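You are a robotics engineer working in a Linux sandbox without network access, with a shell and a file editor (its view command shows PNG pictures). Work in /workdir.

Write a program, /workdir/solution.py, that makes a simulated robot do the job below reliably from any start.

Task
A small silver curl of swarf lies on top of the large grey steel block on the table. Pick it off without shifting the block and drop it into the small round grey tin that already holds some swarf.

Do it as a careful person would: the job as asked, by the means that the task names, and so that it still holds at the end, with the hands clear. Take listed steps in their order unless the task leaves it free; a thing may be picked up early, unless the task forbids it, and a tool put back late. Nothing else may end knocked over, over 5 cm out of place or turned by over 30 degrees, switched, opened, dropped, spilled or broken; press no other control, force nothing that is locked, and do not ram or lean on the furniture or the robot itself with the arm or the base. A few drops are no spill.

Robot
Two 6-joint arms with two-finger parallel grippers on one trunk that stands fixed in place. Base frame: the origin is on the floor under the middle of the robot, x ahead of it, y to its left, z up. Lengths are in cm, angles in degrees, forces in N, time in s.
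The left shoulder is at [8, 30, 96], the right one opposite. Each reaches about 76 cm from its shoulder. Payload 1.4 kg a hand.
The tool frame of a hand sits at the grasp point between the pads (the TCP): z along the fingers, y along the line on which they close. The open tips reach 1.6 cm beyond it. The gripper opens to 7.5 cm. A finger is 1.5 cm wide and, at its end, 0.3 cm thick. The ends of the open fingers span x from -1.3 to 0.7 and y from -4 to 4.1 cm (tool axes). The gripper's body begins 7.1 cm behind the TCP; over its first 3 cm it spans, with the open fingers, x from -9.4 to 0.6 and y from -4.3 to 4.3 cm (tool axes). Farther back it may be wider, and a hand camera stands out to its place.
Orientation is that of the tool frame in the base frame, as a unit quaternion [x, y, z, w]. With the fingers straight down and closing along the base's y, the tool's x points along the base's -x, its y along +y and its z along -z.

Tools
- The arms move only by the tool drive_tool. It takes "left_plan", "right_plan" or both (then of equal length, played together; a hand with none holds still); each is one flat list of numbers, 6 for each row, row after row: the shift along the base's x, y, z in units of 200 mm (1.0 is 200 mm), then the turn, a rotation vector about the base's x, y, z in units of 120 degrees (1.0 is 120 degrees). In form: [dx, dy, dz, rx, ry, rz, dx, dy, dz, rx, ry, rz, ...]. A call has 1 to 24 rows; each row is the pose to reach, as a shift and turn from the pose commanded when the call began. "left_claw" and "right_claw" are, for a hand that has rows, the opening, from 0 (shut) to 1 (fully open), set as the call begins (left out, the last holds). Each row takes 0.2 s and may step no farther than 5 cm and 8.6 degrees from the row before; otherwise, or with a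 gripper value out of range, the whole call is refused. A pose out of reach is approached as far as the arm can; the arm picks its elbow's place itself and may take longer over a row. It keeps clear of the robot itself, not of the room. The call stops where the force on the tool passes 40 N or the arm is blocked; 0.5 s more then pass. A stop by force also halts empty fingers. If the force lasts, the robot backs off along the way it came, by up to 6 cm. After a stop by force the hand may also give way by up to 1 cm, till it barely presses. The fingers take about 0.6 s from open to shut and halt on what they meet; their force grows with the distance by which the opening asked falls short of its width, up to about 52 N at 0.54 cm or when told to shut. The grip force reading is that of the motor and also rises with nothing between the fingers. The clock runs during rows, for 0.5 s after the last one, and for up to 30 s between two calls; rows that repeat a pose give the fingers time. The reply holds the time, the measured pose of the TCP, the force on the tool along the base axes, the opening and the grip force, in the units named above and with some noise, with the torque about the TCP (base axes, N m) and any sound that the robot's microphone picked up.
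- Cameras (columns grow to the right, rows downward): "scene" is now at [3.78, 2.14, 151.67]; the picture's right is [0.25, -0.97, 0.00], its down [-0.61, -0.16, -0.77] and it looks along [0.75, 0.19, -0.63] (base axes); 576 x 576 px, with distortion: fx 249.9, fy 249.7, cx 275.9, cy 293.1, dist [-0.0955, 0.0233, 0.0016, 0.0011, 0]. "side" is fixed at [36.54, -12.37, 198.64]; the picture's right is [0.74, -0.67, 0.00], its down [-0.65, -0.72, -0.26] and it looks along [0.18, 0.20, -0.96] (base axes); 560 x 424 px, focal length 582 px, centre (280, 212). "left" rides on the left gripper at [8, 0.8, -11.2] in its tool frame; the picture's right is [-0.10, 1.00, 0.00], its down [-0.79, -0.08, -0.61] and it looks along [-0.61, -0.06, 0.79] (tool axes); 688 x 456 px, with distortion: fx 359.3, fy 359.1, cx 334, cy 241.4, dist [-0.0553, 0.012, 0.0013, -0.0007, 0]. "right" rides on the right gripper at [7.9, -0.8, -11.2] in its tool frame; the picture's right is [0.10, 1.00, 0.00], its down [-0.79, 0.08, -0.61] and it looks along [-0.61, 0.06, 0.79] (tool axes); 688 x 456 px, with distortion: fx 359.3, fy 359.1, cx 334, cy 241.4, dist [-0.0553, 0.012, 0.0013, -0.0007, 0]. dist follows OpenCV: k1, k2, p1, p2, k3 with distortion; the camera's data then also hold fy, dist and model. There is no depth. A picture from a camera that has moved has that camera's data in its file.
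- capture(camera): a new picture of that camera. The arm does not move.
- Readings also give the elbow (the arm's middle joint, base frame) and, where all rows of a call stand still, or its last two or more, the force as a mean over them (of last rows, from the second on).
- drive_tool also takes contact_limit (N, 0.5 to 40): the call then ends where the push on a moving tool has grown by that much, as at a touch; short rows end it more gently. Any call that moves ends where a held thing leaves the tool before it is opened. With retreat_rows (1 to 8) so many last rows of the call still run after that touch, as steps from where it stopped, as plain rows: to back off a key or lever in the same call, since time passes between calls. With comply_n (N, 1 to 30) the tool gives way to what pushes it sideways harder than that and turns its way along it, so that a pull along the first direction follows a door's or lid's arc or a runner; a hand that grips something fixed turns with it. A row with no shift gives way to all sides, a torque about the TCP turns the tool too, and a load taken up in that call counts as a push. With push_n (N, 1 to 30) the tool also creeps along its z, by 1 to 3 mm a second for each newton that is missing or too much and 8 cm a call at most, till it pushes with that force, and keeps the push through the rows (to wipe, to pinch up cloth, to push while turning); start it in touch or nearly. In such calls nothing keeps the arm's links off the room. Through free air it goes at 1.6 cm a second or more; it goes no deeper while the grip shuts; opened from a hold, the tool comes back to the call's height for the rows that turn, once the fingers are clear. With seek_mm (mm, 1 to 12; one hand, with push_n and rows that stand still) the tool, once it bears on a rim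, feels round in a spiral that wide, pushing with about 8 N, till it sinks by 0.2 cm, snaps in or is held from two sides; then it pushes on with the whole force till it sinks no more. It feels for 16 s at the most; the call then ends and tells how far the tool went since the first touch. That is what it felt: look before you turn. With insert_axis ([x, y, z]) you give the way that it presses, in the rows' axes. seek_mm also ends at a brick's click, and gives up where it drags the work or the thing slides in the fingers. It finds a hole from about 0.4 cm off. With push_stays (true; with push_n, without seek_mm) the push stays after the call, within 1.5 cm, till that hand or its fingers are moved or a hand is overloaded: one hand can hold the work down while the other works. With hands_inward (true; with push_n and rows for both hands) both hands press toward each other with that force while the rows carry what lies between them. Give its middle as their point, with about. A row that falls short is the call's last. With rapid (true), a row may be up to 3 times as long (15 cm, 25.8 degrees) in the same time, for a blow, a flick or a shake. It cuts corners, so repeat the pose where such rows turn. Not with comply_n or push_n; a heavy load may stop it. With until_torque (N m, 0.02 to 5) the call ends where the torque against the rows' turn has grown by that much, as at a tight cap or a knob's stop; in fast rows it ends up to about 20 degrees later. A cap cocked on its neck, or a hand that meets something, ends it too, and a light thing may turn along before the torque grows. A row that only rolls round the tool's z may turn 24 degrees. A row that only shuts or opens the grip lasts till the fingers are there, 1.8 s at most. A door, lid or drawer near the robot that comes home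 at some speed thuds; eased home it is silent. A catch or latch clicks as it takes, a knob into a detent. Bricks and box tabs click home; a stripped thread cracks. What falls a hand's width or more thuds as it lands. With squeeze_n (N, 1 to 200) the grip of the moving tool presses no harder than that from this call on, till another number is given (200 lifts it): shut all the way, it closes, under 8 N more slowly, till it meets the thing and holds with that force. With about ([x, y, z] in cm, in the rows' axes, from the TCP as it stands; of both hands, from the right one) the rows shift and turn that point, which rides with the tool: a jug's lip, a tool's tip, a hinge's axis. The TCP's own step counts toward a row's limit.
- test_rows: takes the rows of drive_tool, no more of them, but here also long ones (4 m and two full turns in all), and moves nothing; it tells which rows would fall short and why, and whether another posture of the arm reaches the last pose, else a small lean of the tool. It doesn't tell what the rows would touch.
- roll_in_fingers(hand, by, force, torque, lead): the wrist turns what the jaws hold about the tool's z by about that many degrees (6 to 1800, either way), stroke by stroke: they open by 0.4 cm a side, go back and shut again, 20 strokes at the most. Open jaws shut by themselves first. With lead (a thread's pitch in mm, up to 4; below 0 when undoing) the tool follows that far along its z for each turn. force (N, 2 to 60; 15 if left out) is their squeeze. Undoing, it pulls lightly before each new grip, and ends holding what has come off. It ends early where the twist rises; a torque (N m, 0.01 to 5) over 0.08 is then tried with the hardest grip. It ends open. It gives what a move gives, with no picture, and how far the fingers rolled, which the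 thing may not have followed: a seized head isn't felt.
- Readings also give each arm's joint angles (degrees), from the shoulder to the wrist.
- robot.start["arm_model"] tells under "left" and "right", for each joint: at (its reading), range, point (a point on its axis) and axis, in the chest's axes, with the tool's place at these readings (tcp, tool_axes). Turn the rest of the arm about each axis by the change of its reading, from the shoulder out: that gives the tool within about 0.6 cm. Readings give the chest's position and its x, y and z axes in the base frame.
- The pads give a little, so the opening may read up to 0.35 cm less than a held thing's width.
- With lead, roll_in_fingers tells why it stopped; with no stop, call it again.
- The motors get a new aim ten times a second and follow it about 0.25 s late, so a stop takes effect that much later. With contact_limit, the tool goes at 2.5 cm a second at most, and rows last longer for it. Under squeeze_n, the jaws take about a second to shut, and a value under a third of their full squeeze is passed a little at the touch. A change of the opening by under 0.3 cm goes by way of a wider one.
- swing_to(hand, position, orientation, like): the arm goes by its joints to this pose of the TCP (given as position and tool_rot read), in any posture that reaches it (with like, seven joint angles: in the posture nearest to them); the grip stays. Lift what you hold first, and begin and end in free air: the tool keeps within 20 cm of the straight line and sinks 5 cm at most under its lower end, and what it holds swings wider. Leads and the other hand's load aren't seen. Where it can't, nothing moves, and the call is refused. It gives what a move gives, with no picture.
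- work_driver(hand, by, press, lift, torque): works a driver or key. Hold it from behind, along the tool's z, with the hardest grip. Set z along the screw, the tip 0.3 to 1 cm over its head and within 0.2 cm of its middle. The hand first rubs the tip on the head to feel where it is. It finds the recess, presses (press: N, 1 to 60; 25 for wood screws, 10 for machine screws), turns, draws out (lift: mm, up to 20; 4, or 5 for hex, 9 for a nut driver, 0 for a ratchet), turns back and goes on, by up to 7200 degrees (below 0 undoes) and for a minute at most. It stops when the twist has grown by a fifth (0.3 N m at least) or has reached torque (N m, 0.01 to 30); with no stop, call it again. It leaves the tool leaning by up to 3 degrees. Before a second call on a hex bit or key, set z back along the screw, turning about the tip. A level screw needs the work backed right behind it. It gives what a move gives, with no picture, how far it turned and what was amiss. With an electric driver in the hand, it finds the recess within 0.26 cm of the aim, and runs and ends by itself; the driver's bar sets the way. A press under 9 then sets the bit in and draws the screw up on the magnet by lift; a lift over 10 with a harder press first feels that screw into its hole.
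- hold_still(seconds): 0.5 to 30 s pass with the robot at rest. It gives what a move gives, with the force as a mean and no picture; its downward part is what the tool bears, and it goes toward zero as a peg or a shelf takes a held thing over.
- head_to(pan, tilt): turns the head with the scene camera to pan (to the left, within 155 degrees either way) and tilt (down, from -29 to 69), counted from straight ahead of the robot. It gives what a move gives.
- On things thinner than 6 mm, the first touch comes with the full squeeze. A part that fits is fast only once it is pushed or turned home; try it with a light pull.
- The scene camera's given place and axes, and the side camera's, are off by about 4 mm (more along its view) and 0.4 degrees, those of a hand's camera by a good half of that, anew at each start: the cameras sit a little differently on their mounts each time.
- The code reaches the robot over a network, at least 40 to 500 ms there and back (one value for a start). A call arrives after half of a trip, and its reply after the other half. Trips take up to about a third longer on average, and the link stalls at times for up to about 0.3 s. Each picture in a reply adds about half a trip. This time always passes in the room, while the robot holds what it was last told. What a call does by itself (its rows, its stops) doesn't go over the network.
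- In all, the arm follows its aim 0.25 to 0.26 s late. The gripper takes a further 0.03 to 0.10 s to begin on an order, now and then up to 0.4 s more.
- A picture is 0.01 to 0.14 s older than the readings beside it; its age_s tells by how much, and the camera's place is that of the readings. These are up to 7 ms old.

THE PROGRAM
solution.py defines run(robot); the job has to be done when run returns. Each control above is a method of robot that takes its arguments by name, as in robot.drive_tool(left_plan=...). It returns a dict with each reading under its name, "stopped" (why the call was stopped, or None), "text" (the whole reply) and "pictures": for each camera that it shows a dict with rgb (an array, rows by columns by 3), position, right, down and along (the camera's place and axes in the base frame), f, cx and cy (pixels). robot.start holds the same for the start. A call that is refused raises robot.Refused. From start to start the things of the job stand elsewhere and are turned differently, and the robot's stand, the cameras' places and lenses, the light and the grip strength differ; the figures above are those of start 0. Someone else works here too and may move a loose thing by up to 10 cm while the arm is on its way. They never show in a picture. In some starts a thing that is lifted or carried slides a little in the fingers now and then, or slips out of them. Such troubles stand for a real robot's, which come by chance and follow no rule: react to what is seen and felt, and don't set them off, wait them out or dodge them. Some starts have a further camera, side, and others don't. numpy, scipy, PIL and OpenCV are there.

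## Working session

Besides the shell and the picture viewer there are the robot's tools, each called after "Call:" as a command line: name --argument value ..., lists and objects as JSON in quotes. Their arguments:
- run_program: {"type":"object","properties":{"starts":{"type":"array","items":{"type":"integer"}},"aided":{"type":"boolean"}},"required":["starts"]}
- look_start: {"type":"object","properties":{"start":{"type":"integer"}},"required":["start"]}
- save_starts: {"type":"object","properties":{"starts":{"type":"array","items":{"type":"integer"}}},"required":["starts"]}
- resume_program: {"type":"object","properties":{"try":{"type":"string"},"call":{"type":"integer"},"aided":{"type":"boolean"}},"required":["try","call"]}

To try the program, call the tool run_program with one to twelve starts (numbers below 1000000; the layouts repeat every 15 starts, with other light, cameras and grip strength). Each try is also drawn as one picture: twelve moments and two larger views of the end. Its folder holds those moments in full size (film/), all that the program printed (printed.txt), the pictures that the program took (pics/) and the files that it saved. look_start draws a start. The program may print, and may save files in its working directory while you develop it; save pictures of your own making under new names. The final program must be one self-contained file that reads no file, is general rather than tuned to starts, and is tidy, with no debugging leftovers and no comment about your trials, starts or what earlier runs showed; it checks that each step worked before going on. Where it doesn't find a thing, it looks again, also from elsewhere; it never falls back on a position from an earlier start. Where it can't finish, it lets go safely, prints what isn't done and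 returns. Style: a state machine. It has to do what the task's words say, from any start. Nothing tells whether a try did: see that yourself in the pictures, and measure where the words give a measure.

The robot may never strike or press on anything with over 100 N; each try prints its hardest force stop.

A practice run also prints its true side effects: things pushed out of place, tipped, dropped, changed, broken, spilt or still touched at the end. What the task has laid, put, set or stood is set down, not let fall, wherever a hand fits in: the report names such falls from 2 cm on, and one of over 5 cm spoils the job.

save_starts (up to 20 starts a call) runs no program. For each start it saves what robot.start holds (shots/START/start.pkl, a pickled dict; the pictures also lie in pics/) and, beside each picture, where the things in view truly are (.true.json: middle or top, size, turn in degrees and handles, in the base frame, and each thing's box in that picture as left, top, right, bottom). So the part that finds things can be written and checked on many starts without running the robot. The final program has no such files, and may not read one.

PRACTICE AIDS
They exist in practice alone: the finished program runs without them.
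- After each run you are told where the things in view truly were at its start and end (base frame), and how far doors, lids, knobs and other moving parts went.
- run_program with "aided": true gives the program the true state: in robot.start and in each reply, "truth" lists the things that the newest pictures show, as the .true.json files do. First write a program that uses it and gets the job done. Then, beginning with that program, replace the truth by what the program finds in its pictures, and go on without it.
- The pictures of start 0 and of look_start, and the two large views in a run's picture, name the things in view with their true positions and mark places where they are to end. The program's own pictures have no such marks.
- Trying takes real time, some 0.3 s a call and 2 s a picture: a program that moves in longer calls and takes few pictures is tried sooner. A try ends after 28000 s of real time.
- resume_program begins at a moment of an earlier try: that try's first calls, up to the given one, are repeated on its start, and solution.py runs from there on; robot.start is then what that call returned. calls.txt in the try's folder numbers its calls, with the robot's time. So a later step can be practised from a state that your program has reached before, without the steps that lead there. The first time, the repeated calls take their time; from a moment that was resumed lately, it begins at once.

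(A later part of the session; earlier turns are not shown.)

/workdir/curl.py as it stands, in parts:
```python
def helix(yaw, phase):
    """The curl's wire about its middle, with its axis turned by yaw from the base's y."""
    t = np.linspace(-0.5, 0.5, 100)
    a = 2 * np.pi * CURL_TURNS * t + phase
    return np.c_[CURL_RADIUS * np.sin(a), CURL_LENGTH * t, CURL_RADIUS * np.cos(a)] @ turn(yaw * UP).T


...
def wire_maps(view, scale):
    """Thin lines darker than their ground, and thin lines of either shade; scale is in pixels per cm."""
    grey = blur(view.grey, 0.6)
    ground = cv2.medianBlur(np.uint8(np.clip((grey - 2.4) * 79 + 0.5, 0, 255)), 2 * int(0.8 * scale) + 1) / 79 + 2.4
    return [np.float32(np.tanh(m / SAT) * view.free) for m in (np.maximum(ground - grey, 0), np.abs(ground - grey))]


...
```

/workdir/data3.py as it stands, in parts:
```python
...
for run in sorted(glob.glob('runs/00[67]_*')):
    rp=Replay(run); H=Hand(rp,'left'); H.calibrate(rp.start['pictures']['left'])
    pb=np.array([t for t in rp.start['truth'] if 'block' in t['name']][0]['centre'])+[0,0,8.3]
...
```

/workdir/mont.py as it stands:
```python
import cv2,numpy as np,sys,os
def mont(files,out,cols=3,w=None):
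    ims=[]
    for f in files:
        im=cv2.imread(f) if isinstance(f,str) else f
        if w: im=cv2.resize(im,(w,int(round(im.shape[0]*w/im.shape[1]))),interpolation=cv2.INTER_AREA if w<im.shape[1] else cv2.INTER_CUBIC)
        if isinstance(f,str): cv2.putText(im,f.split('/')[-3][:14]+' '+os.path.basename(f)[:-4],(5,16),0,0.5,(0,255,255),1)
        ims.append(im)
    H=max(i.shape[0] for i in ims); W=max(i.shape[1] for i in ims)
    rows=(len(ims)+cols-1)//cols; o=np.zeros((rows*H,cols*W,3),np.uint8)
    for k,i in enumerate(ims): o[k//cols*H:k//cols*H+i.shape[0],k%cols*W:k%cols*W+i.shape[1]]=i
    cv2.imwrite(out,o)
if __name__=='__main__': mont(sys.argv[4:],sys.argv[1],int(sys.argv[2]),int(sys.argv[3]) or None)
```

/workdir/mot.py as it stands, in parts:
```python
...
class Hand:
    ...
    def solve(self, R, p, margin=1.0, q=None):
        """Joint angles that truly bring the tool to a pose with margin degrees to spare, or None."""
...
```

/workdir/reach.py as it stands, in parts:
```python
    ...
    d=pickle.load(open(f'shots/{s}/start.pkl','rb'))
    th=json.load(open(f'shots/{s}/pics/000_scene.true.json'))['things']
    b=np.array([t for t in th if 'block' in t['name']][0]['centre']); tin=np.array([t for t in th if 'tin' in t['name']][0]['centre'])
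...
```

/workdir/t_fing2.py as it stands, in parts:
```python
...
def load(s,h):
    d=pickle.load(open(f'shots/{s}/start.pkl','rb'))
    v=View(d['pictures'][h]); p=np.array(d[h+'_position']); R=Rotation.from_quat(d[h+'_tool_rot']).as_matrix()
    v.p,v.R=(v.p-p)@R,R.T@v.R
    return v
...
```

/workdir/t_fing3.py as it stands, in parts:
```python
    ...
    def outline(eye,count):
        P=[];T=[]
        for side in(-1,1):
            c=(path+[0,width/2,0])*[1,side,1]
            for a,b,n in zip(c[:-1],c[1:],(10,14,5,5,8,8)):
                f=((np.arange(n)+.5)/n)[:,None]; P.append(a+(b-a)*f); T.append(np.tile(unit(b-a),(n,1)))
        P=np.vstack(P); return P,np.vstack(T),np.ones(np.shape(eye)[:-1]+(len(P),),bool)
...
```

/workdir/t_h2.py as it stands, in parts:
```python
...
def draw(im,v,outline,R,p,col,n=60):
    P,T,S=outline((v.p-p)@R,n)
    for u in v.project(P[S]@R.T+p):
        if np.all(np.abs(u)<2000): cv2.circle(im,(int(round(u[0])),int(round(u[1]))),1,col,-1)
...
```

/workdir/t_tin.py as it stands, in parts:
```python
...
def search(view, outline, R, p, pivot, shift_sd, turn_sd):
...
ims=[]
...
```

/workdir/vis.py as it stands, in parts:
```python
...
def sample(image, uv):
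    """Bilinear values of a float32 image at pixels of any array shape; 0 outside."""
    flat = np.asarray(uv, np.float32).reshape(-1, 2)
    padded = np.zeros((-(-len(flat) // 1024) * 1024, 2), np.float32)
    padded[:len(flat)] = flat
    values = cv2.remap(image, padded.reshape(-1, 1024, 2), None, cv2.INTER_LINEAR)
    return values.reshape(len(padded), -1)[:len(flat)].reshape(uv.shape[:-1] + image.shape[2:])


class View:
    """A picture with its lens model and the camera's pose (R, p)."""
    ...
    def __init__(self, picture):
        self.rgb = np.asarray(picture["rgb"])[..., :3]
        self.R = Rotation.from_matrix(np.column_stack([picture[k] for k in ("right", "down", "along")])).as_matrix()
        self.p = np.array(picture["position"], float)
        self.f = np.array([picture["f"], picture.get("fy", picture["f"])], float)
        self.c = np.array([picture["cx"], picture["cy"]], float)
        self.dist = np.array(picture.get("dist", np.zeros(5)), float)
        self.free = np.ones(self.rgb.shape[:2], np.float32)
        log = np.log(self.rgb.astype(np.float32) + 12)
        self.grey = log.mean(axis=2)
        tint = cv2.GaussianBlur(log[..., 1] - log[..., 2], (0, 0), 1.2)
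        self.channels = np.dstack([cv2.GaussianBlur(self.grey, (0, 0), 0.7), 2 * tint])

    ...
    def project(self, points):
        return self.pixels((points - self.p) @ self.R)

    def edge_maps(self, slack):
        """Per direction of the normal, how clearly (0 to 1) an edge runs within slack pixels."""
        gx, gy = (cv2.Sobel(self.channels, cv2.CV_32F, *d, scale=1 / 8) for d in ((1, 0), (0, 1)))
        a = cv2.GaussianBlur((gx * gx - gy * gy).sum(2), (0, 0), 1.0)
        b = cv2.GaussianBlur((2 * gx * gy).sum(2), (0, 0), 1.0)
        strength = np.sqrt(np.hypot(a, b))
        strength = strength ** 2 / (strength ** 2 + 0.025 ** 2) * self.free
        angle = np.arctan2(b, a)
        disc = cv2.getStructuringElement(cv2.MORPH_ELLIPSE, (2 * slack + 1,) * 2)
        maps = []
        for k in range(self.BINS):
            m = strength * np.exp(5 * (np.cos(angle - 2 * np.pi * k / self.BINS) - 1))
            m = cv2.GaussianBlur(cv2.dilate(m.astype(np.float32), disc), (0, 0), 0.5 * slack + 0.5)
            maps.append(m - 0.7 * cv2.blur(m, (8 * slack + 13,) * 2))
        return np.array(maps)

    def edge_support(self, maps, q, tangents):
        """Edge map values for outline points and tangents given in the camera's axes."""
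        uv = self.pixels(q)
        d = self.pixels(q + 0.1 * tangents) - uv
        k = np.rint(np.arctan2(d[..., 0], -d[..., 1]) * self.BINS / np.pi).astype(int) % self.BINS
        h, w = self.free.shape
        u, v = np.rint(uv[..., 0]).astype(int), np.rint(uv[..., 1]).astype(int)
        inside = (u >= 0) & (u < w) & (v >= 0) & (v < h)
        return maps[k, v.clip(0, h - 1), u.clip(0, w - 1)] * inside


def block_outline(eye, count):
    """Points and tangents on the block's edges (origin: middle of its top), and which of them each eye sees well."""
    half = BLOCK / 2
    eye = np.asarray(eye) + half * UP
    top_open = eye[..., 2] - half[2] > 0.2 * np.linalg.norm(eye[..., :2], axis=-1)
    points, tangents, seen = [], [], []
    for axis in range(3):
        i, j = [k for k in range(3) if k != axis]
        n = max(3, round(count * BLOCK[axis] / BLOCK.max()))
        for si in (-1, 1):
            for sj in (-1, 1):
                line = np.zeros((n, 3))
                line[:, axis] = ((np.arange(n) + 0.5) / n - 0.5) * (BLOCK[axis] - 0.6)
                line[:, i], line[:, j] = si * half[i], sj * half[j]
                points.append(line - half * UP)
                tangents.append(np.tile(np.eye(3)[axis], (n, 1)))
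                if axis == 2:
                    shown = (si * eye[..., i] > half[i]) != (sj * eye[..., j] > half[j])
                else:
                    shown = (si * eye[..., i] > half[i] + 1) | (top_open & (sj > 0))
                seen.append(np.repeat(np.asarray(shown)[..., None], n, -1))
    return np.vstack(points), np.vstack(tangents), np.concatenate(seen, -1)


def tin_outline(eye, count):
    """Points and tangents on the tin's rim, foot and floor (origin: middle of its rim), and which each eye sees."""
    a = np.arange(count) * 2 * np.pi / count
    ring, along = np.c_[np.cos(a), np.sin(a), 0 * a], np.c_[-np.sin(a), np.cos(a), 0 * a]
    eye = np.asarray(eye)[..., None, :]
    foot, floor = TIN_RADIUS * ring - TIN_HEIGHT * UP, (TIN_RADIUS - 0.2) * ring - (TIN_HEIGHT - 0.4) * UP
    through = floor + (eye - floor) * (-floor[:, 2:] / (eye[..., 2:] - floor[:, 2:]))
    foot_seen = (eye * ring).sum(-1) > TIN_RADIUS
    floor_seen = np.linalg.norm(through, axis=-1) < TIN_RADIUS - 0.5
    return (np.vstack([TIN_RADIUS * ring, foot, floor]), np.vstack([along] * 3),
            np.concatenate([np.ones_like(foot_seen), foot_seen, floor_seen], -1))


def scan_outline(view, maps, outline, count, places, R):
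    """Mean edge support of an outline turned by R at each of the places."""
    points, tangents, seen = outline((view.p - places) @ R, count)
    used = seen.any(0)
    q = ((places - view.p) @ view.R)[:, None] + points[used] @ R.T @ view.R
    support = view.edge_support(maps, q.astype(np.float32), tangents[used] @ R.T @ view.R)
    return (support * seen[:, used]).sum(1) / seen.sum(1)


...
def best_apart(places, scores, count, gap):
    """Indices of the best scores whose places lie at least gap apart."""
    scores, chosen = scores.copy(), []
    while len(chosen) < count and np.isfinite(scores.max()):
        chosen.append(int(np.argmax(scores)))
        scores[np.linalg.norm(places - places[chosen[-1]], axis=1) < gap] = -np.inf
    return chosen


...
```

View /workdir/view/a.png

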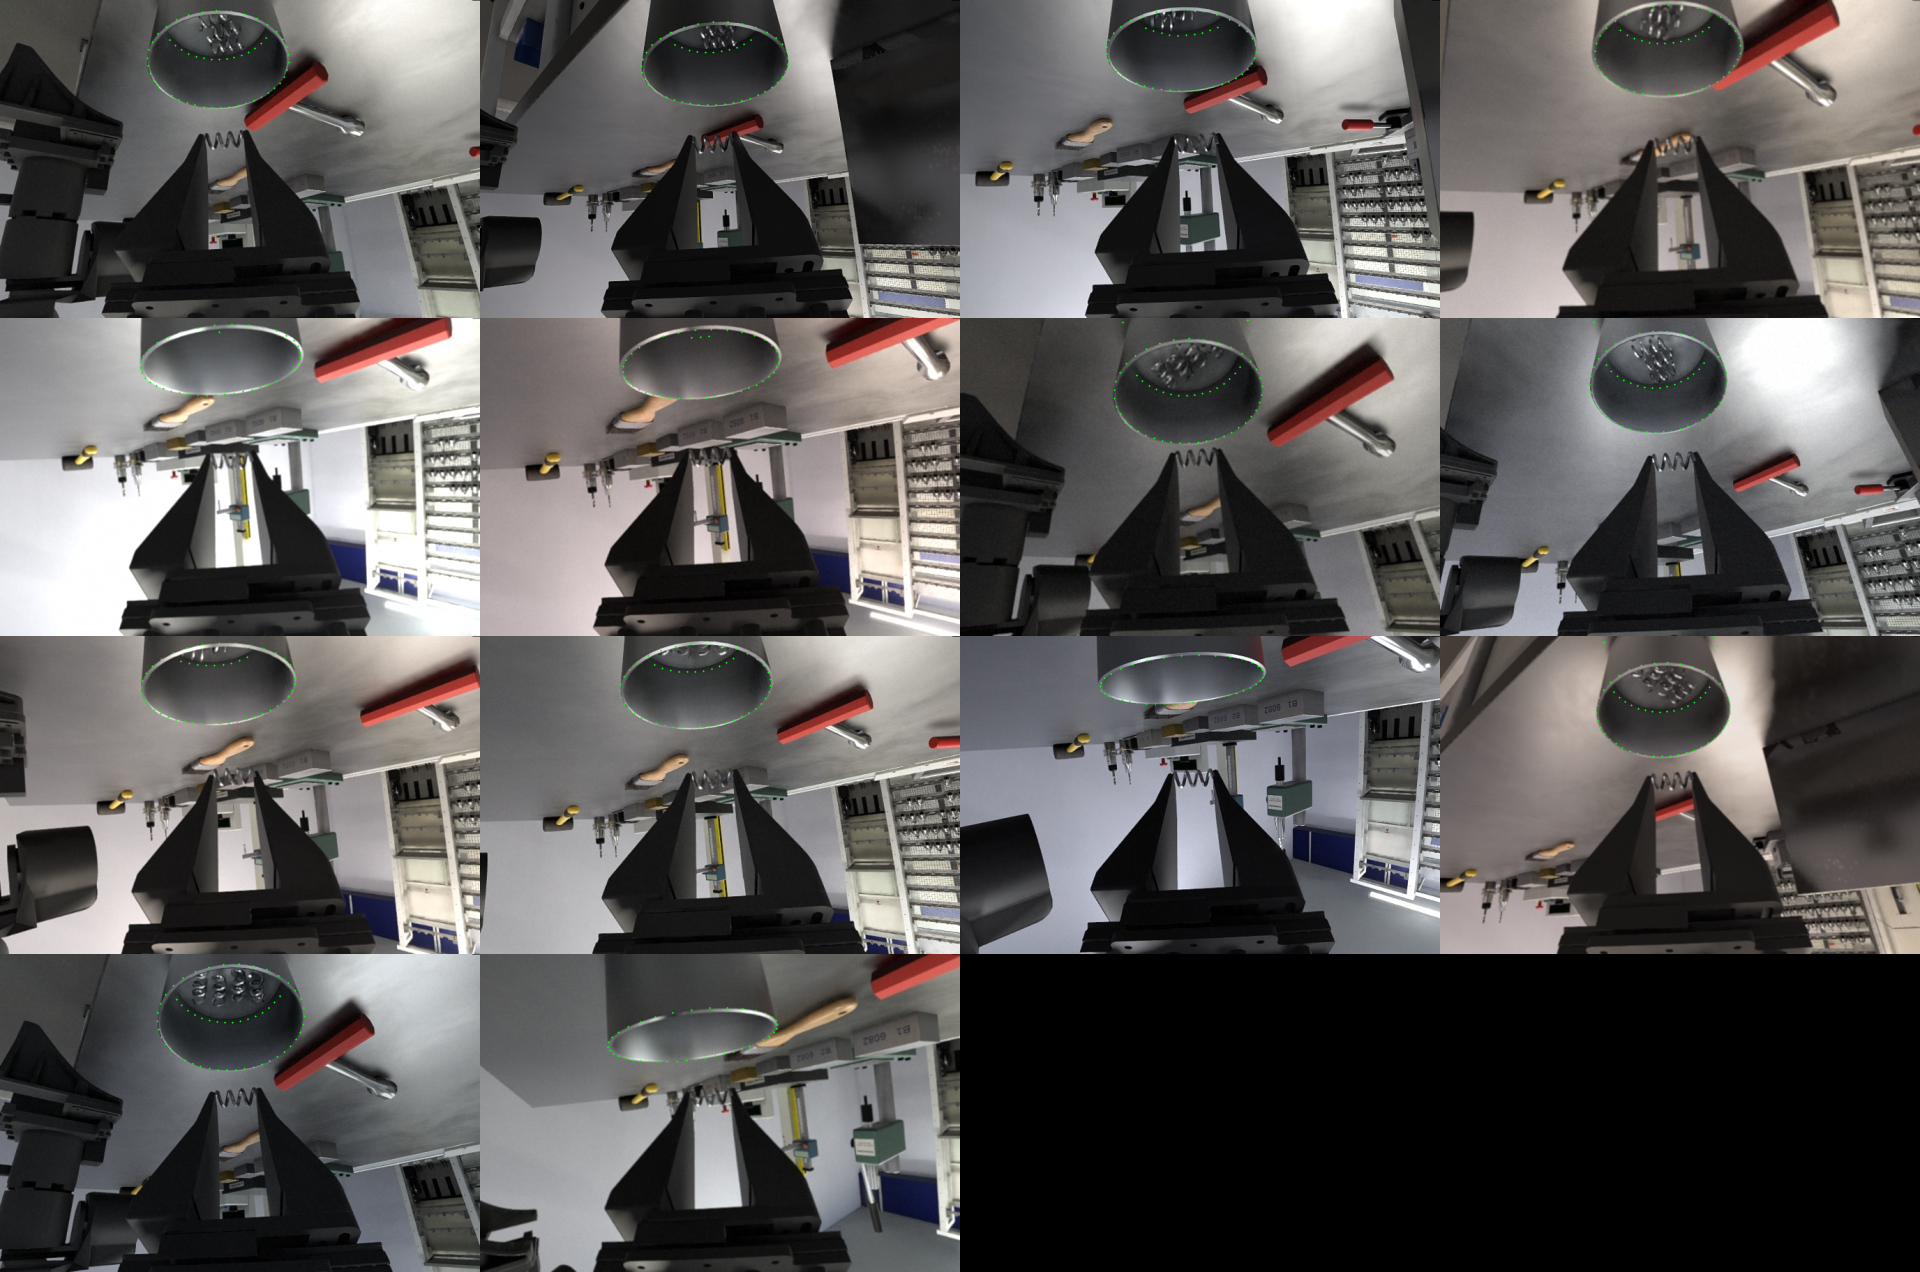

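```bash
cd /workdir && cat > t_tin2.py <<'E'
from t_h2 import *
exec(open('t_tin.py').read().split('ims=[]')[0].split('import time')[1])
def rim(eye,count):
    P,T,S=tin_outline(eye,count); return P[:count],T[:count],S[...,:count]
a=np.arange(120)*2*np.pi/120; ring=np.c_[np.cos(a),np.sin(a),0*a]
rs=np.arange(3.2,4.8,.1); zs=np.arange(-5.4,-3.9,.1)
foot=np.zeros((len(zs),len(rs))); floor=foot.copy(); ims=[]
for r,k,d,(R,p),tin in pickle.load(open('tinviews.pkl','rb')):
    v=View.__new__(View); v.__dict__=d
    if k not in (0,4): continue
    f=search(v,rim,np.eye(3),tin,p,1.5,1.5)
    if f[2]<.8: print(r,k,f[2]); continue
    g=np.hypot(cv2.Sobel(v.channels[...,0].copy(),cv2.CV_32F,1,0),cv2.Sobel(v.channels[...,0].copy(),cv2.CV_32F,0,1)); g=np.tanh(g/.5)*v.free
    S=tin_outline((v.p-f[1])@f[0],120)[2]
    for i,z in enumerate(zs):
        for j,rr in enumerate(rs):
            val=sample(g,v.project((ring*rr+[0,0,z])@f[0].T+f[1]))
            foot[i,j]+=(val*S[120:240]).sum(); floor[i,j]+=(val*S[240:]).sum()
    if k==4:
        im=v.rgb[...,::-1].copy(); draw(im,v,tin_outline,f[0],f[1],(0,255,0),30); ims.append(cv2.resize(cv2.getRectSubPix(im,(260,260),tuple(v.project(f[1]-[0,0,2]))),None,fx=1.5,fy=1.5))
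np.set_printoptions(precision=1)
print(rs); 
for z,a,b in zip(zs,foot,floor): print('%.1f'%z,(a/foot.max()*9).round().astype(int),(b/floor.max()*9).round().astype(int))
mont(ims[:8],'view/a.png',4)
E
python3 t_tin2.py
```

```text
runs/007_start9 4 0.7239604592323303
[3.2 3.3 3.4 3.5 3.6 3.7 3.8 3.9 4.  4.1 4.2 4.3 4.4 4.5 4.6 4.7]
-5.4 [3 3 3 4 4 6 6 8 8 7 6 5 4 3 3 2] [6 6 6 6 6 7 7 8 8 8 8 8 8 7 6 6]
-5.3 [3 3 3 4 4 5 6 8 8 7 6 5 4 3 3 2] [6 6 6 6 7 7 8 8 8 8 8 8 7 6 6 5]
-5.2 [3 3 3 3 4 5 6 7 9 7 6 5 4 3 3 2] [6 6 6 6 7 8 8 8 9 8 8 7 7 6 5 5]
-5.1 [3 3 3 3 4 5 6 7 9 7 6 6 5 4 3 2] [5 6 6 7 8 8 8 9 9 8 7 7 6 5 5 4]
-5.0 [4 3 3 3 3 4 6 7 9 8 7 6 5 4 3 3] [5 6 7 7 8 8 9 9 8 8 7 6 5 5 4 4]
-4.9 [4 3 3 3 3 4 5 7 8 9 7 6 5 4 3 3] [6 6 7 8 9 9 9 8 8 7 6 5 5 4 4 4]
-4.8 [4 4 3 3 3 4 5 7 7 9 7 6 5 4 3 3] [6 7 8 9 9 9 9 8 7 6 5 5 4 4 4 4]
-4.7 [4 4 3 3 3 3 4 6 8 9 8 7 6 5 3 3] [7 8 9 9 9 9 8 7 6 6 5 4 4 3 3 4]
-4.6 [4 4 3 3 3 3 4 6 8 8 8 7 6 5 4 3] [7 8 9 9 9 8 7 6 6 5 4 4 3 3 3 3]
-4.5 [4 4 4 3 3 3 3 5 7 8 8 7 6 5 4 3] [8 9 9 9 9 7 7 6 5 4 4 3 3 3 3 3]
-4.4 [4 4 4 3 3 3 3 5 7 8 8 8 6 6 4 3] [8 9 9 9 8 7 6 6 4 4 3 3 3 3 3 3]
-4.3 [5 4 4 3 3 3 3 4 6 8 8 8 7 6 5 3] [9 9 9 8 7 6 6 5 4 3 3 3 3 3 3 3]
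-4.2 [5 4 4 4 3 3 3 4 6 7 8 8 7 6 5 4] [9 8 8 7 7 6 5 4 3 3 3 3 3 3 3 3]
-4.1 [5 4 4 4 3 3 3 4 5 7 8 8 7 6 5 4] [8 8 7 7 6 5 4 3 3 3 3 3 3 3 3 3]
-4.0 [5 5 4 4 3 3 3 3 5 6 8 8 8 6 6 4] [8 7 7 6 6 4 3 3 3 3 3 3 3 3 3 3]
-3.9 [5 5 4 4 4 3 3 3 5 6 7 8 8 7 6 5] [7 7 6 6 5 4 3 3 3 3 3 3 3 3 3 3]
```

View /workdir/view/a.png

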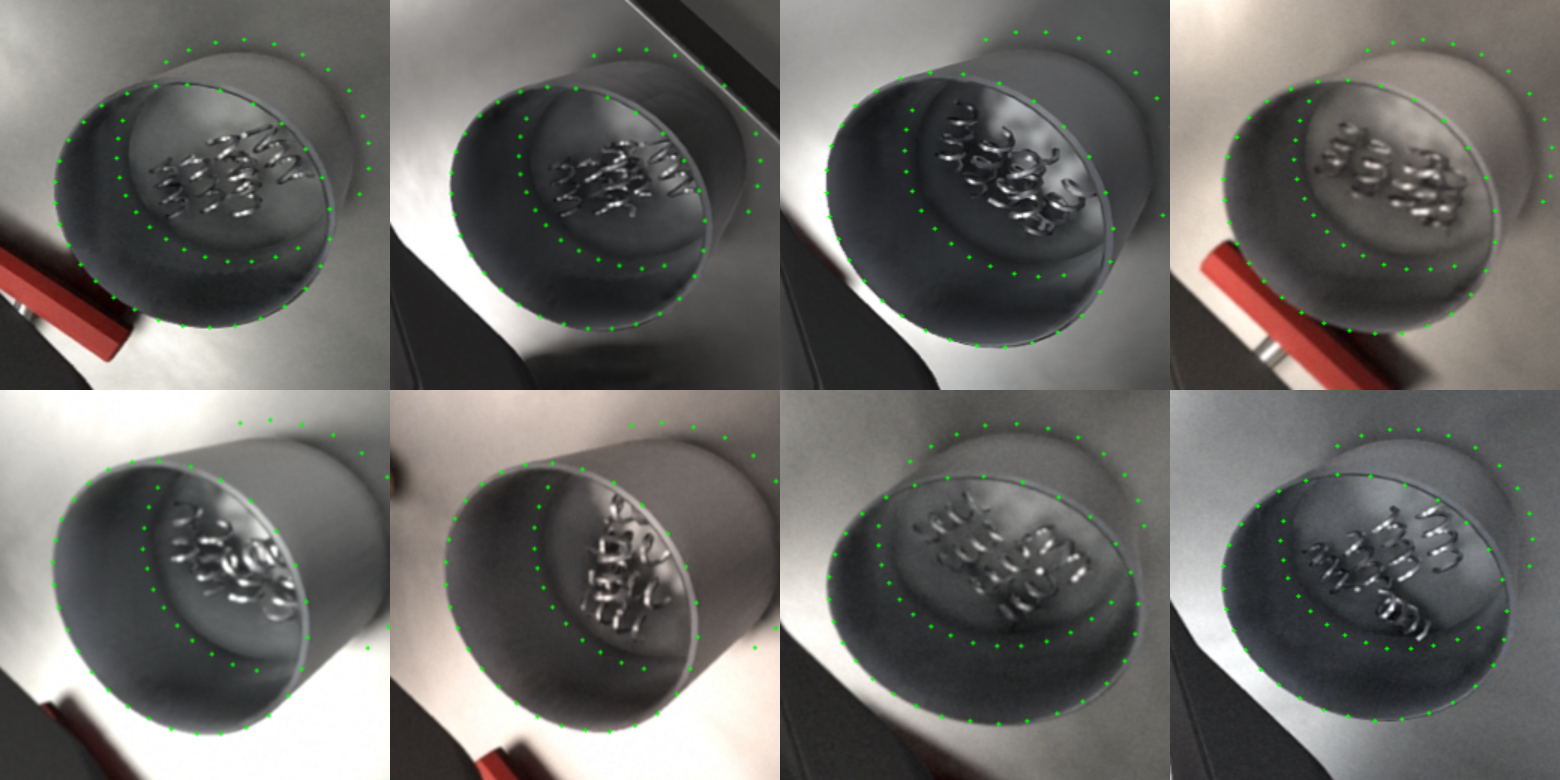

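```bash
mkdir -p /workdir/src && cd /workdir/src && cat > a_head.py <<'E'
"""Picks the curl of swarf off the steel block and drops it into the tin.

The head camera finds the block and the tin by their outlines. A hand camera finds the curl by its coils, and tells
from the block's edges or the tin's rim how far the hand truly lies from its readings. Job is the state machine.
Lengths are in cm and, outside rotation vectors, angles in degrees.
"""
from collections import Counter
from enum import Enum, auto
from itertools import product

import cv2
import numpy as np
from scipy.spatial.transform import Rotation

UP = np.array([0.0, 0.0, 1.0])

# Sizes of the things.
BENCH_Z = 90.0
BLOCK = np.array([6.5, 17.8, 16.6])
TIN_RADIUS, TIN_FOOT_RADIUS, TIN_FLOOR_RADIUS, TIN_HEIGHT, TIN_DEPTH = 4.4, 4.0, 3.65, 5.0, 4.7
CURL_RADIUS, CURL_LENGTH, CURL_TURNS, CURL_HEIGHT = 0.4, 2.25, 3.25, 0.55

# Shape of a hand in its tool axes. Balls are (x, y, z, radius).
FULL_OPENING = 7.5
TIP_CORNER = np.array([0.55, 0.0, 1.63])
FINGER_EDGE = np.array([[0.55, 2.02, -4.0], [0.55, 0.76, -0.9], [0.55, 0.32, 1.63], [0.55, 0.03, 1.63],
                        [-0.59, 0.03, 1.62], [-1.94, 0.03, 0.0], [-3.22, 0.03, -2.0]])
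FINGER_HULL = np.array([[0.6, 0, 1.65], [0.6, 0.35, 1.65], [-0.6, 0, 1.65], [0.6, 2.6, -5.5], [0.6, 2.6, -7.1],
                        [0.6, 0, -7.1], [-9.4, 0, -7.1]])
BODY_HULL = np.array(list(product((-9.4, 0.7), (-4.3, 4.3), (-6.5, -9.0))))
BODY_BALLS = np.array([[x, y, -8.5, 1.8] for x, y in product((-8, -4, -0.8), (-4.5, 0, 4.5))]
                      + [[-4.3, 0, -13, 4], [-4.3, 0, -19, 4], [8, 0, -11.5, 3], [4, 0, -13.5, 1.5]])
FINGER_BALLS = np.array([[0, -2.2, 0.9, 0.8], [0, 2.2, 0.9, 0.8], [-1.5, -2.5, -3, 2.2], [-1.5, 2.5, -3, 2.2]])
FOREARM_RADIUS = 5.0
DEAD_BAND = np.array([0.25, 0.8, 0.5, 0.5, 0.35, 0.25])
RAISE_ARM = np.array([0, -1, 0, 0, 0, 0])

# Handling.
PICK_OPENING, SQUEEZE_N, EMPTY_WIDTH = 4.6, 15, 0.3
BODY_GAP, TRAVEL_GAP = 0.8, 3.5
HEAD_POSES = ((10, 40), (-10, 45), (30, 45), (0, 55), (-30, 35))
MAX_VISITS = 6
E
cat > b_vis.py <<'E'


# Vision


def turn(vector):
    return Rotation.from_rotvec(vector).as_matrix()


def turn_of(matrix):
    return Rotation.from_matrix(matrix).as_rotvec()


def length(v):
    return np.linalg.norm(v, axis=-1)


def unit(v):
    return v / np.maximum(length(v), 1e-9)[..., None]


def blur(image, sigma):
    return cv2.GaussianBlur(image.astype(np.float32), (0, 0), sigma)


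def sample(image, uv):
    """Bilinear values of a float32 image at pixels of any array shape; 0 outside."""
    flat = np.asarray(uv, np.float32).reshape(-1, 2)
    padded = np.zeros(((len(flat) // 1024 + 1) * 1024, 2), np.float32)
    padded[:len(flat)] = flat
    values = cv2.remap(image, padded.reshape(-1, 1024, 2), None, cv2.INTER_LINEAR)
    return values.reshape(len(padded), -1)[:len(flat)].reshape(uv.shape[:-1] + image.shape[2:])


def grid(step, x, y, z):
    xs, ys = np.meshgrid(np.arange(*x, step), np.arange(*y, step))
    return np.c_[xs.ravel(), ys.ravel(), np.full(xs.size, z)]


def best_apart(places, scores, count, gap):
    """Indices of the best scores whose places lie at least gap apart."""
    scores, chosen = scores.copy(), []
    while len(chosen) < count and np.isfinite(scores).any():
        chosen.append(int(np.argmax(scores)))
        scores[length(places - places[chosen[-1]]) < gap] = -np.inf
    return chosen


class View:
    """A picture with its lens model, the camera's pose (R, p) and a mask of the pixels that are free to use."""
    BINS = 12

    def __init__(self, picture):
        self.R = Rotation.from_matrix(np.column_stack([picture[k] for k in ("right", "down", "along")])).as_matrix()
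        self.p = np.array(picture["position"], float)
        self.f = np.array([picture["f"], picture.get("fy", picture["f"])], float)
        self.c = np.array([picture["cx"], picture["cy"]], float)
        self.dist = np.array(picture.get("dist", np.zeros(5)), float)
        log = np.log(np.asarray(picture["rgb"], np.float32)[..., :3] + 12)
        self.grey = log.mean(axis=2)
        self.channels = np.dstack([blur(self.grey, 0.7), 2 * blur(log[..., 1] - log[..., 2], 1.2)])
        self.free = np.ones_like(self.grey)

    def pixels(self, q):
        """Pixels of points given in the camera's axes."""
        depth = np.maximum(q[..., 2], 1e-3)
        x, y = np.clip(q[..., 0] / depth, -2, 2), np.clip(q[..., 1] / depth, -2, 2)
        k1, k2, p1, p2, k3 = self.dist
        r2 = x * x + y * y
        radial = 1 + r2 * (k1 + r2 * (k2 + r2 * k3))
        u = x * radial + 2 * p1 * x * y + p2 * (r2 + 2 * x * x)
        v = y * radial + p1 * (r2 + 2 * y * y) + 2 * p2 * x * y
        return np.stack([u, v], -1) * self.f + self.c

    def project(self, points):
        return self.pixels((points - self.p) @ self.R)

    def edge_maps(self, slack):
        """Per direction of the normal, how clearly (0 to 1) an edge runs within slack pixels."""
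        gx, gy = (cv2.Sobel(self.channels, cv2.CV_32F, *d, scale=1 / 8) for d in ((1, 0), (0, 1)))
        a, b = blur((gx * gx - gy * gy).sum(2), 1.0), blur((2 * gx * gy).sum(2), 1.0)
        strength = np.hypot(a, b) / (np.hypot(a, b) + 0.025 ** 2) * self.free
        angle = np.arctan2(b, a)
        disc = cv2.getStructuringElement(cv2.MORPH_ELLIPSE, (2 * slack + 1,) * 2)
        maps = []
        for k in range(self.BINS):
            m = strength * np.exp(5 * (np.cos(angle - 2 * np.pi * k / self.BINS) - 1))
            m = blur(cv2.dilate(m.astype(np.float32), disc), 0.5 * slack + 0.5)
            maps.append(m - 0.7 * cv2.blur(m, (8 * slack + 13,) * 2))
        return np.array(maps)

    def edge_support(self, maps, q, tangents):
        """Edge map values for outline points and tangents given in the camera's axes."""
        uv = self.pixels(q)
        d = self.pixels(q + 0.1 * tangents) - uv
        k = np.rint(np.arctan2(d[..., 0], -d[..., 1]) * self.BINS / np.pi).astype(int) % self.BINS
        h, w = self.free.shape
        u, v = np.rint(uv[..., 0]).astype(int), np.rint(uv[..., 1]).astype(int)
        inside = (u >= 0) & (u < w) & (v >= 0) & (v < h)
        return maps[k, v.clip(0, h - 1), u.clip(0, w - 1)] * inside


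def block_outline(eye, count):
    """Points and tangents on the block's edges (origin: middle of its top), and which of them each eye sees well."""
    half = BLOCK / 2
    eye = np.asarray(eye) + half * UP
    top_open = eye[..., 2] - half[2] > 0.2 * length(eye[..., :2])
    points, tangents, seen = [], [], []
    for axis, si, sj in product(range(3), (-1, 1), (-1, 1)):
        i, j = [k for k in range(3) if k != axis]
        n = max(3, round(count * BLOCK[axis] / BLOCK.max()))
        line = np.zeros((n, 3))
        line[:, axis] = ((np.arange(n) + 0.5) / n - 0.5) * (BLOCK[axis] - 0.6)
        line[:, i], line[:, j] = si * half[i], sj * half[j]
        points.append(line - half * UP)
        tangents.append(np.tile(np.eye(3)[axis], (n, 1)))
        if axis == 2:
            shown = (si * eye[..., i] > half[i]) != (sj * eye[..., j] > half[j])
        else:
            shown = (si * eye[..., i] > half[i] + 1) | (top_open & (sj > 0))
        seen.append(np.repeat(np.asarray(shown)[..., None], n, -1))
    return np.vstack(points), np.vstack(tangents), np.concatenate(seen, -1)


def tin_outline(eye, count):
    """Points and tangents on the tin's rim, foot and floor (origin: middle of its rim), and which each eye sees."""
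    a = np.arange(count) * 2 * np.pi / count
    ring, along = np.c_[np.cos(a), np.sin(a), 0 * a], np.c_[-np.sin(a), np.cos(a), 0 * a]
    eye = np.asarray(eye)[..., None, :]
    foot, floor = TIN_FOOT_RADIUS * ring - TIN_HEIGHT * UP, TIN_FLOOR_RADIUS * ring - TIN_DEPTH * UP
    through = floor + (eye - floor) * TIN_DEPTH / (eye[..., 2:] + TIN_DEPTH)
    foot_seen = ((eye - foot) * (ring - (TIN_RADIUS - TIN_FOOT_RADIUS) / TIN_HEIGHT * UP)).sum(-1) > 0
    floor_seen = length(through) < TIN_RADIUS - 0.5
    return (np.vstack([TIN_RADIUS * ring, foot, floor]), np.vstack([along] * 3),
            np.concatenate([np.ones_like(foot_seen), foot_seen, floor_seen], -1))


def finger_edges(width):
    """Points and tangents on the edges of both fingers, in tool axes."""
    points, tangents = [], []
    for side in (-1, 1):
        corners = (FINGER_EDGE + [0, width / 2, 0]) * [1, side, 1]
        for a, b, n in zip(corners[:-1], corners[1:], (10, 14, 5, 5, 8, 8)):
            points.append(a + (b - a) * ((np.arange(n) + 0.5) / n)[:, None])
            tangents.append(np.tile(unit(b - a), (n, 1)))
    return np.vstack(points), np.vstack(tangents)


def scan_outline(view, maps, outline, count, places, R):
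    """Mean edge support of an outline turned by R at each of the places."""
    points, tangents, seen = outline((view.p - places) @ R, count)
    used = seen.any(0)
    q = ((places - view.p) @ view.R)[:, None] + points[used] @ R.T @ view.R
    support = view.edge_support(maps, q.astype(np.float32), tangents[used] @ R.T @ view.R)
    return (support * seen[:, used]).sum(1) / seen.sum(1)


def nearest_edges(view, uv, tangents, normals, window):
    """The best edge within window pixels across each outline point, and how far to trust it (0 to 1)."""
    offsets = np.arange(-window - 1, window + 1.01, 0.25)
    across = uv[:, None] + offsets[:, None] * normals[:, None]
    profile = sample(view.channels, across[:, :, None] + np.arange(-2, 3)[:, None] * tangents[:, None, None]).mean(2)
    slope, offsets = length(profile[:, 4:] - profile[:, :-4]), offsets[2:-2]
    peaks = np.zeros_like(slope)
    peaks[:, 1:-1] = slope[:, 1:-1] * ((slope[:, 1:-1] >= slope[:, :-2]) & (slope[:, 1:-1] > slope[:, 2:]))
    best = np.argmax(peaks / (peaks + 0.06) * np.exp(-0.5 * (offsets / window) ** 2), 1)
    height = peaks[np.arange(len(best)), best]
    return uv + offsets[best, None] * normals, height ** 2 / (height ** 2 + 0.02 ** 2)


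def fit_outline(view, outline, count, R, p, pivot, shift_sd, turn_sd, windows):
    """Pulls an outline at pose (R, p) onto the picture's edges, turning it about pivot.

    The sds (base axes) hold it to its first pose. Returns the pose and the share of the outline found on edges.
    """
    sd = np.r_[np.broadcast_to(shift_sd, 3), np.radians(np.broadcast_to(turn_sd, 3))]

    def pose(x):
        D = turn(x[3:])
        return D @ R, D @ (p - pivot) + pivot + x[:3]

    def place(x, points):
        Rx, px = pose(x)
        return view.project(points @ Rx.T + px)

    x, share = np.zeros(6), 0.0
    for window in windows:
        Rx, px = pose(x)
        points, tangents, seen = outline((view.p - px) @ Rx, count)
        uv = place(x, points)
        tangents = unit(place(x, points + 0.1 * tangents) - uv)
        normals = np.c_[-tangents[:, 1], tangents[:, 0]]
        for side in (-1, 1):
            seen = seen & (sample(view.free, uv + side * (window + 2) * normals) > 0.99)
        if seen.sum() < 10:
            return R, p, 0.0
        points, normals = points[seen], normals[seen]
        target, trust = nearest_edges(view, uv[seen], tangents[seen], normals, window)
        for _ in range(4):
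            now = place(x, points)
            miss = ((target - now) * normals).sum(1)
            J = np.column_stack([((place(x + 1e-4 * e, points) - now) * normals).sum(1) / 1e-4 for e in np.eye(6)])
            weight = trust / (1 + (miss / (0.3 * window)) ** 2) ** 2 / max(1.0, 0.3 * window) ** 2
            x = x + np.linalg.solve(J.T * weight @ J + np.diag(sd ** -2), J.T * weight @ miss - x / sd ** 2)
        share = float(np.mean(trust * (np.abs(miss) < 1.3)))
    return (*pose(x), share)


def search_outline(view, outline, R, p, pivot, shift_sd, turn_sd):
    """Like fit_outline, for a first pose that may be too far off for the edges to pull it in."""
    points, tangents, seen = outline((view.p - p) @ R, 20)
    points, tangents = points[seen] @ R.T + p, tangents[seen] @ R.T
    guesses = np.random.default_rng(0).normal(size=(12000, 6)) * np.repeat([shift_sd, np.radians(turn_sd)], 3)
    turns = turn(guesses[:, 3:]).transpose(0, 2, 1)
    q = ((points - pivot) @ turns + pivot + guesses[:, None, :3] - view.p) @ view.R
    scores = view.edge_support(view.edge_maps(5), q.astype(np.float32), tangents @ turns @ view.R).mean(1)
    fits = [fit_outline(view, outline, 60, turns[i].T @ R, (p - pivot) @ turns[i] + pivot + guesses[i, :3], pivot,
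                        shift_sd, turn_sd, (10, 7, 5, 3, 2, 2))
            for i in best_apart(guesses * np.repeat([1, 20], 3), scores, 6, 1.0)]
    return max(fits, key=lambda fit: fit[2] - 0.01 * (np.degrees(length(turn_of(fit[0] @ R.T))) / turn_sd) ** 2)


def find_block(view):
    """The block's axes and the middle of its top, anywhere on the bench, or None."""
    places = grid(1.25, (30, 95), (-55, 55), BENCH_Z + BLOCK[2])
    maps = view.edge_maps(2)
    turns = [turn(UP * a) for a in np.radians(np.arange(-90, 90, 10))]
    scores = np.array([scan_outline(view, maps, block_outline, 8, places, R) for R in turns])
    R, top, share = max((fit_outline(view, block_outline, 30, turns[scores[:, i].argmax()], places[i], places[i],
                                     [3, 3, 0.5], [0.01, 0.01, 10], (5, 4, 3, 2, 2))
                         for i in best_apart(places, scores.max(0), 6, 3.0)), key=lambda fit: fit[2])
    return (R, np.r_[top[:2], BENCH_Z + BLOCK[2]]) if share > 0.85 else None


def find_tin(view):
    """The middle of the tin's rim, anywhere on the bench, or None."""
    places = grid(0.6, (30, 95), (-55, 55), BENCH_Z + TIN_HEIGHT)
    scores = scan_outline(view, view.edge_maps(1), tin_outline, 28, places, np.eye(3))
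    best, second = best_apart(places, scores, 2, 5.0)
    _, rim, share = fit_outline(view, tin_outline, 48, np.eye(3), places[best], places[best], [2, 2, 0.01], 0.01, (3, 2, 2))
    return rim if scores[best] > max(0.4, 1.15 * scores[second]) and share > 0.6 else None


def helix(yaw, phase):
    """The curl's wire about its middle, with its axis turned by yaw from the base's y."""
    t = np.linspace(-0.5, 0.5, 100)
    a = 2 * np.pi * CURL_TURNS * t + np.radians(phase)
    return np.c_[CURL_RADIUS * np.sin(a), CURL_LENGTH * t, CURL_RADIUS * np.cos(a)] @ turn(np.radians(yaw) * UP).T


def wire_maps(view, scale):
    """Thin lines darker than their ground, and thin lines of either shade; scale is in pixels per cm."""
    levels = np.clip((blur(view.grey, 0.6) - 2.4) * 79, 0, 255)
    contrast = (cv2.medianBlur(np.uint8(np.rint(levels)), 2 * int(0.8 * scale) + 1) - levels) / 32
    return [np.tanh(m) * view.free for m in (np.maximum(contrast, 0), np.abs(contrast))]


def match_curl(view, wires, place):
    """The best match of the curl's coils near a place: its score (up to 1), middle and yaw."""
    centre = view.project(place)
    J = (view.project(place + 0.1 * np.eye(3)) - centre) / 0.1
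    scale = np.linalg.norm(J, 2)
    half, slack = int(1.6 * scale) + 2, np.ceil(1.3 * length(J[:2].T)).astype(int)
    patches = [cv2.getRectSubPix(m, (2 * (half + slack) + 1).tolist(), centre.tolist()) for m in wires]
    patches = [patch - blur(patch, 0.15 * scale) for patch in patches]

    def score(yaw, phase):
        drawn = np.zeros((2 * half + 1,) * 2, np.uint8)
        wire = np.int32((helix(yaw, phase) @ J + half) * 16)
        cv2.polylines(drawn, [wire], False, 255, max(1, round(0.09 * scale)), cv2.LINE_AA, 4)
        drawn = blur(drawn, 0.6 + 0.02 * scale)
        drawn -= blur(drawn, 0.15 * scale)
        likeness = np.maximum(*[cv2.matchTemplate(patch, drawn, cv2.TM_CCOEFF_NORMED) for patch in patches])
        _, peak, _, at = cv2.minMaxLoc(likeness)
        return peak, yaw, phase, at

    best = max(score(yaw, phase) for yaw, phase in product(range(-90, 90, 12), range(0, 360, 60)))
    for step in (1, 0.5):
        best = max(score(best[1] + 6 * step * i, best[2] + 30 * step * j) for i, j in product((-1, 0, 1), repeat=2))
    middle = place.copy()
    for _ in range(3):
        middle[:2] += np.linalg.lstsq(J[:2].T, centre + best[3] - slack - view.project(middle), rcond=None)[0]
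    return best[0], middle, best[1]


def find_curl(view, places, count, least):
    """Middle and yaw of a curl that matches with a score of at least least, or None.

    Of the places, the count that look most like a small wiry spot are tried.
    """
    if len(places) == 0:
        return None
    scale = view.f[0] / np.median((places - view.p) @ view.R[:, 2])
    wires = wire_maps(view, scale)
    spot = blur(wires[1], 0.5 * scale) / (blur(wires[1], 1.6 * scale) + 0.02)
    chosen = best_apart(places, sample(spot, view.project(places)), count, 1.8)
    score, middle, yaw = max((match_curl(view, wires, places[i]) for i in chosen), key=lambda match: match[0])
    return (middle, yaw) if score >= least else None
E
cd /workdir && cat > t_scene.py <<'E'
exec(open('src/a_head.py').read()+open('src/b_vis.py').read())
import pickle,json,time,sys,os
np.set_printoptions(precision=2,suppress=True,linewidth=200)
for s in sorted(int(x) for x in os.listdir('shots')):
    d=pickle.load(open(f'shots/{s}/start.pkl','rb'))
    th=json.load(open(f'shots/{s}/pics/000_scene.true.json'))['things']
    b=np.array([t for t in th if 'block' in t['name']][0]['centre'])+[0,0,8.3]; tin=np.array([t for t in th if 'tin' in t['name']][0]['centre'])+[0,0,2.5]
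    view=View(d['pictures']['scene']); B=find_block(view); T=find_tin(view)
    places = grid(0.6, (30, 95), (-55, 55), BENCH_Z + TIN_HEIGHT)
    scores = scan_outline(view, view.edge_maps(1), tin_outline, 28, places, np.eye(3))
    i=best_apart(places, scores, 2, 5.0)
    sh=[fit_outline(view, tin_outline, 48, np.eye(3), places[k], places[k], [2, 2, 0.01], 0.01, (3, 2, 2))[2] for k in i]
    print(s,b[:2],tin[:2],'blk',B and B[1]-b,'tin',None if T is None else T-tin,scores[i],np.array(sh),places[i[1]])
E
python3 t_scene.py
```

```text
0 [66.2 15. ] [56.4 -4.9] blk [0.56 0.14 0.  ] tin [ 0.03 -0.01 -0.  ] [0.52 0.34] [0.99 0.6 ] [ 83.4 -44.8  95. ]
1 [56.1 20. ] [50.5 -8. ] blk [-0.04 -0.33  0.  ] tin [-0.74 -0.43 -0.  ] [0.5  0.36] [0.96 0.73] [ 88.2 -29.8  95. ]
2 [69.2 15. ] [ 49.5 -15.5] blk [0.74 0.18 0.  ] tin [ 0.93 -0.13  0.  ] [0.58 0.34] [0.98 0.71] [ 85.2 -45.4  95. ]
3 [68.1 15. ] [ 52.1 -10.8] blk [-0.23 -0.3   0.  ] tin [-0.49 -0.44 -0.  ] [0.6  0.34] [0.97 0.64] [ 82.2 -46.   95. ]
4 [60.   9.7] [ 52.6 -21.4] blk [ 0.83 -0.13  0.  ] tin [ 0.64 -0.49 -0.  ] [0.57 0.33] [0.98 0.73] [ 84.6 -34.   95. ]
5 [49.5 10. ] [ 42.1 -11.5] blk [ 0.62 -0.08  0.  ] tin [ 0.14 -0.16 -0.  ] [0.52 0.31] [0.95 0.58] [ 82.2 -50.2  95. ]
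6 [65.  22.1] [46.3  9.5] blk [0.17 0.07 0.  ] tin [ 0.01 -0.02 -0.  ] [0.55 0.35] [0.95 0.59] [ 90.  -38.8  95. ]
7 [69.5 10. ] [54.4 -3.3] blk [0.47 0.42 0.  ] tin [ 0.25  0.21 -0.  ] [0.53 0.32] [0.98 0.51] [ 91.8 -37.   95. ]
8 [50.9 15. ] [42.3 -9.3] blk [ 0.59 -0.08  0.  ] tin [ 0.08 -0.31 -0.  ] [0.49 0.32] [0.96 0.69] [ 84.  -45.4  95. ]
9 [55.   9.5] [ 44.1 -25. ] blk [ 0.4  -0.52  0.  ] tin [-0.55 -0.55 -0.  ] [0.56 0.36] [0.97 0.75] [ 78.6 -29.8  95. ]
10 [66.3 15. ] [ 54.5 -14.3] blk [ 0.06 -0.16  0.  ] tin [-0.24 -0.22 -0.  ] [0.55 0.35] [0.96 0.77] [ 84. -34.  95.]
11 [64.3 20. ] [ 54.4 -13.7] blk [0.69 0.81 0.  ] tin [ 0.49  0.54 -0.  ] [0.55 0.35] [0.99 0.64] [ 79.8 -28.6  95. ]
12 [52.8 20. ] [43.4 -8.7] blk [0.95 0.4  0.  ] tin [ 1.15 -0.08  0.  ] [0.57 0.35] [0.96 0.66] [ 86.4 -29.8  95. ]
13 [69.5 15. ] [45.6 -5.5] blk [ 1.29 -0.01  0.  ] tin [ 0.73 -0.18 -0.  ] [0.56 0.36] [0.96 0.65] [ 84. -46.  95.]
14 [53.7 15. ] [ 43.5 -18.6] blk [0.89 0.29 0.  ] tin [ 0.81 -0.1  -0.  ] [0.58 0.34] [0.96 0.67] [ 84. -46.  95.]
15 [66.2 15. ] [56.4 -4.9] blk [1.13 0.97 0.  ] tin [ 1.39  0.73 -0.  ] [0.52 0.34] [0.93 0.8 ] [ 86.4 -34.   95. ]
16 [56.1 20. ] [50.5 -8. ] blk [ 0.96 -0.34  0.  ] tin [ 1.01 -0.66  0.  ] [0.55 0.37] [0.97 0.71] [ 89.4 -41.2  95. ]
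17 [69.2 15. ] [ 49.5 -15.5] blk [1.18 0.25 0.  ] tin [ 0.77  0.1  -0.  ] [0.57 0.36] [0.97 0.71] [ 84.6 -34.   95. ]
18 [68.1 15. ] [ 52.1 -10.8] blk [0.3  0.24 0.  ] tin [ 0.41 -0.01  0.  ] [0.53 0.35] [0.95 0.74] [ 85.2 -34.   95. ]
19 [60.   9.7] [ 52.6 -21.4] blk [ 0.1  -0.02  0.  ] tin [-0.34 -0.21 -0.  ] [0.56 0.36] [0.96 0.75] [ 84.  -34.6  95. ]
```

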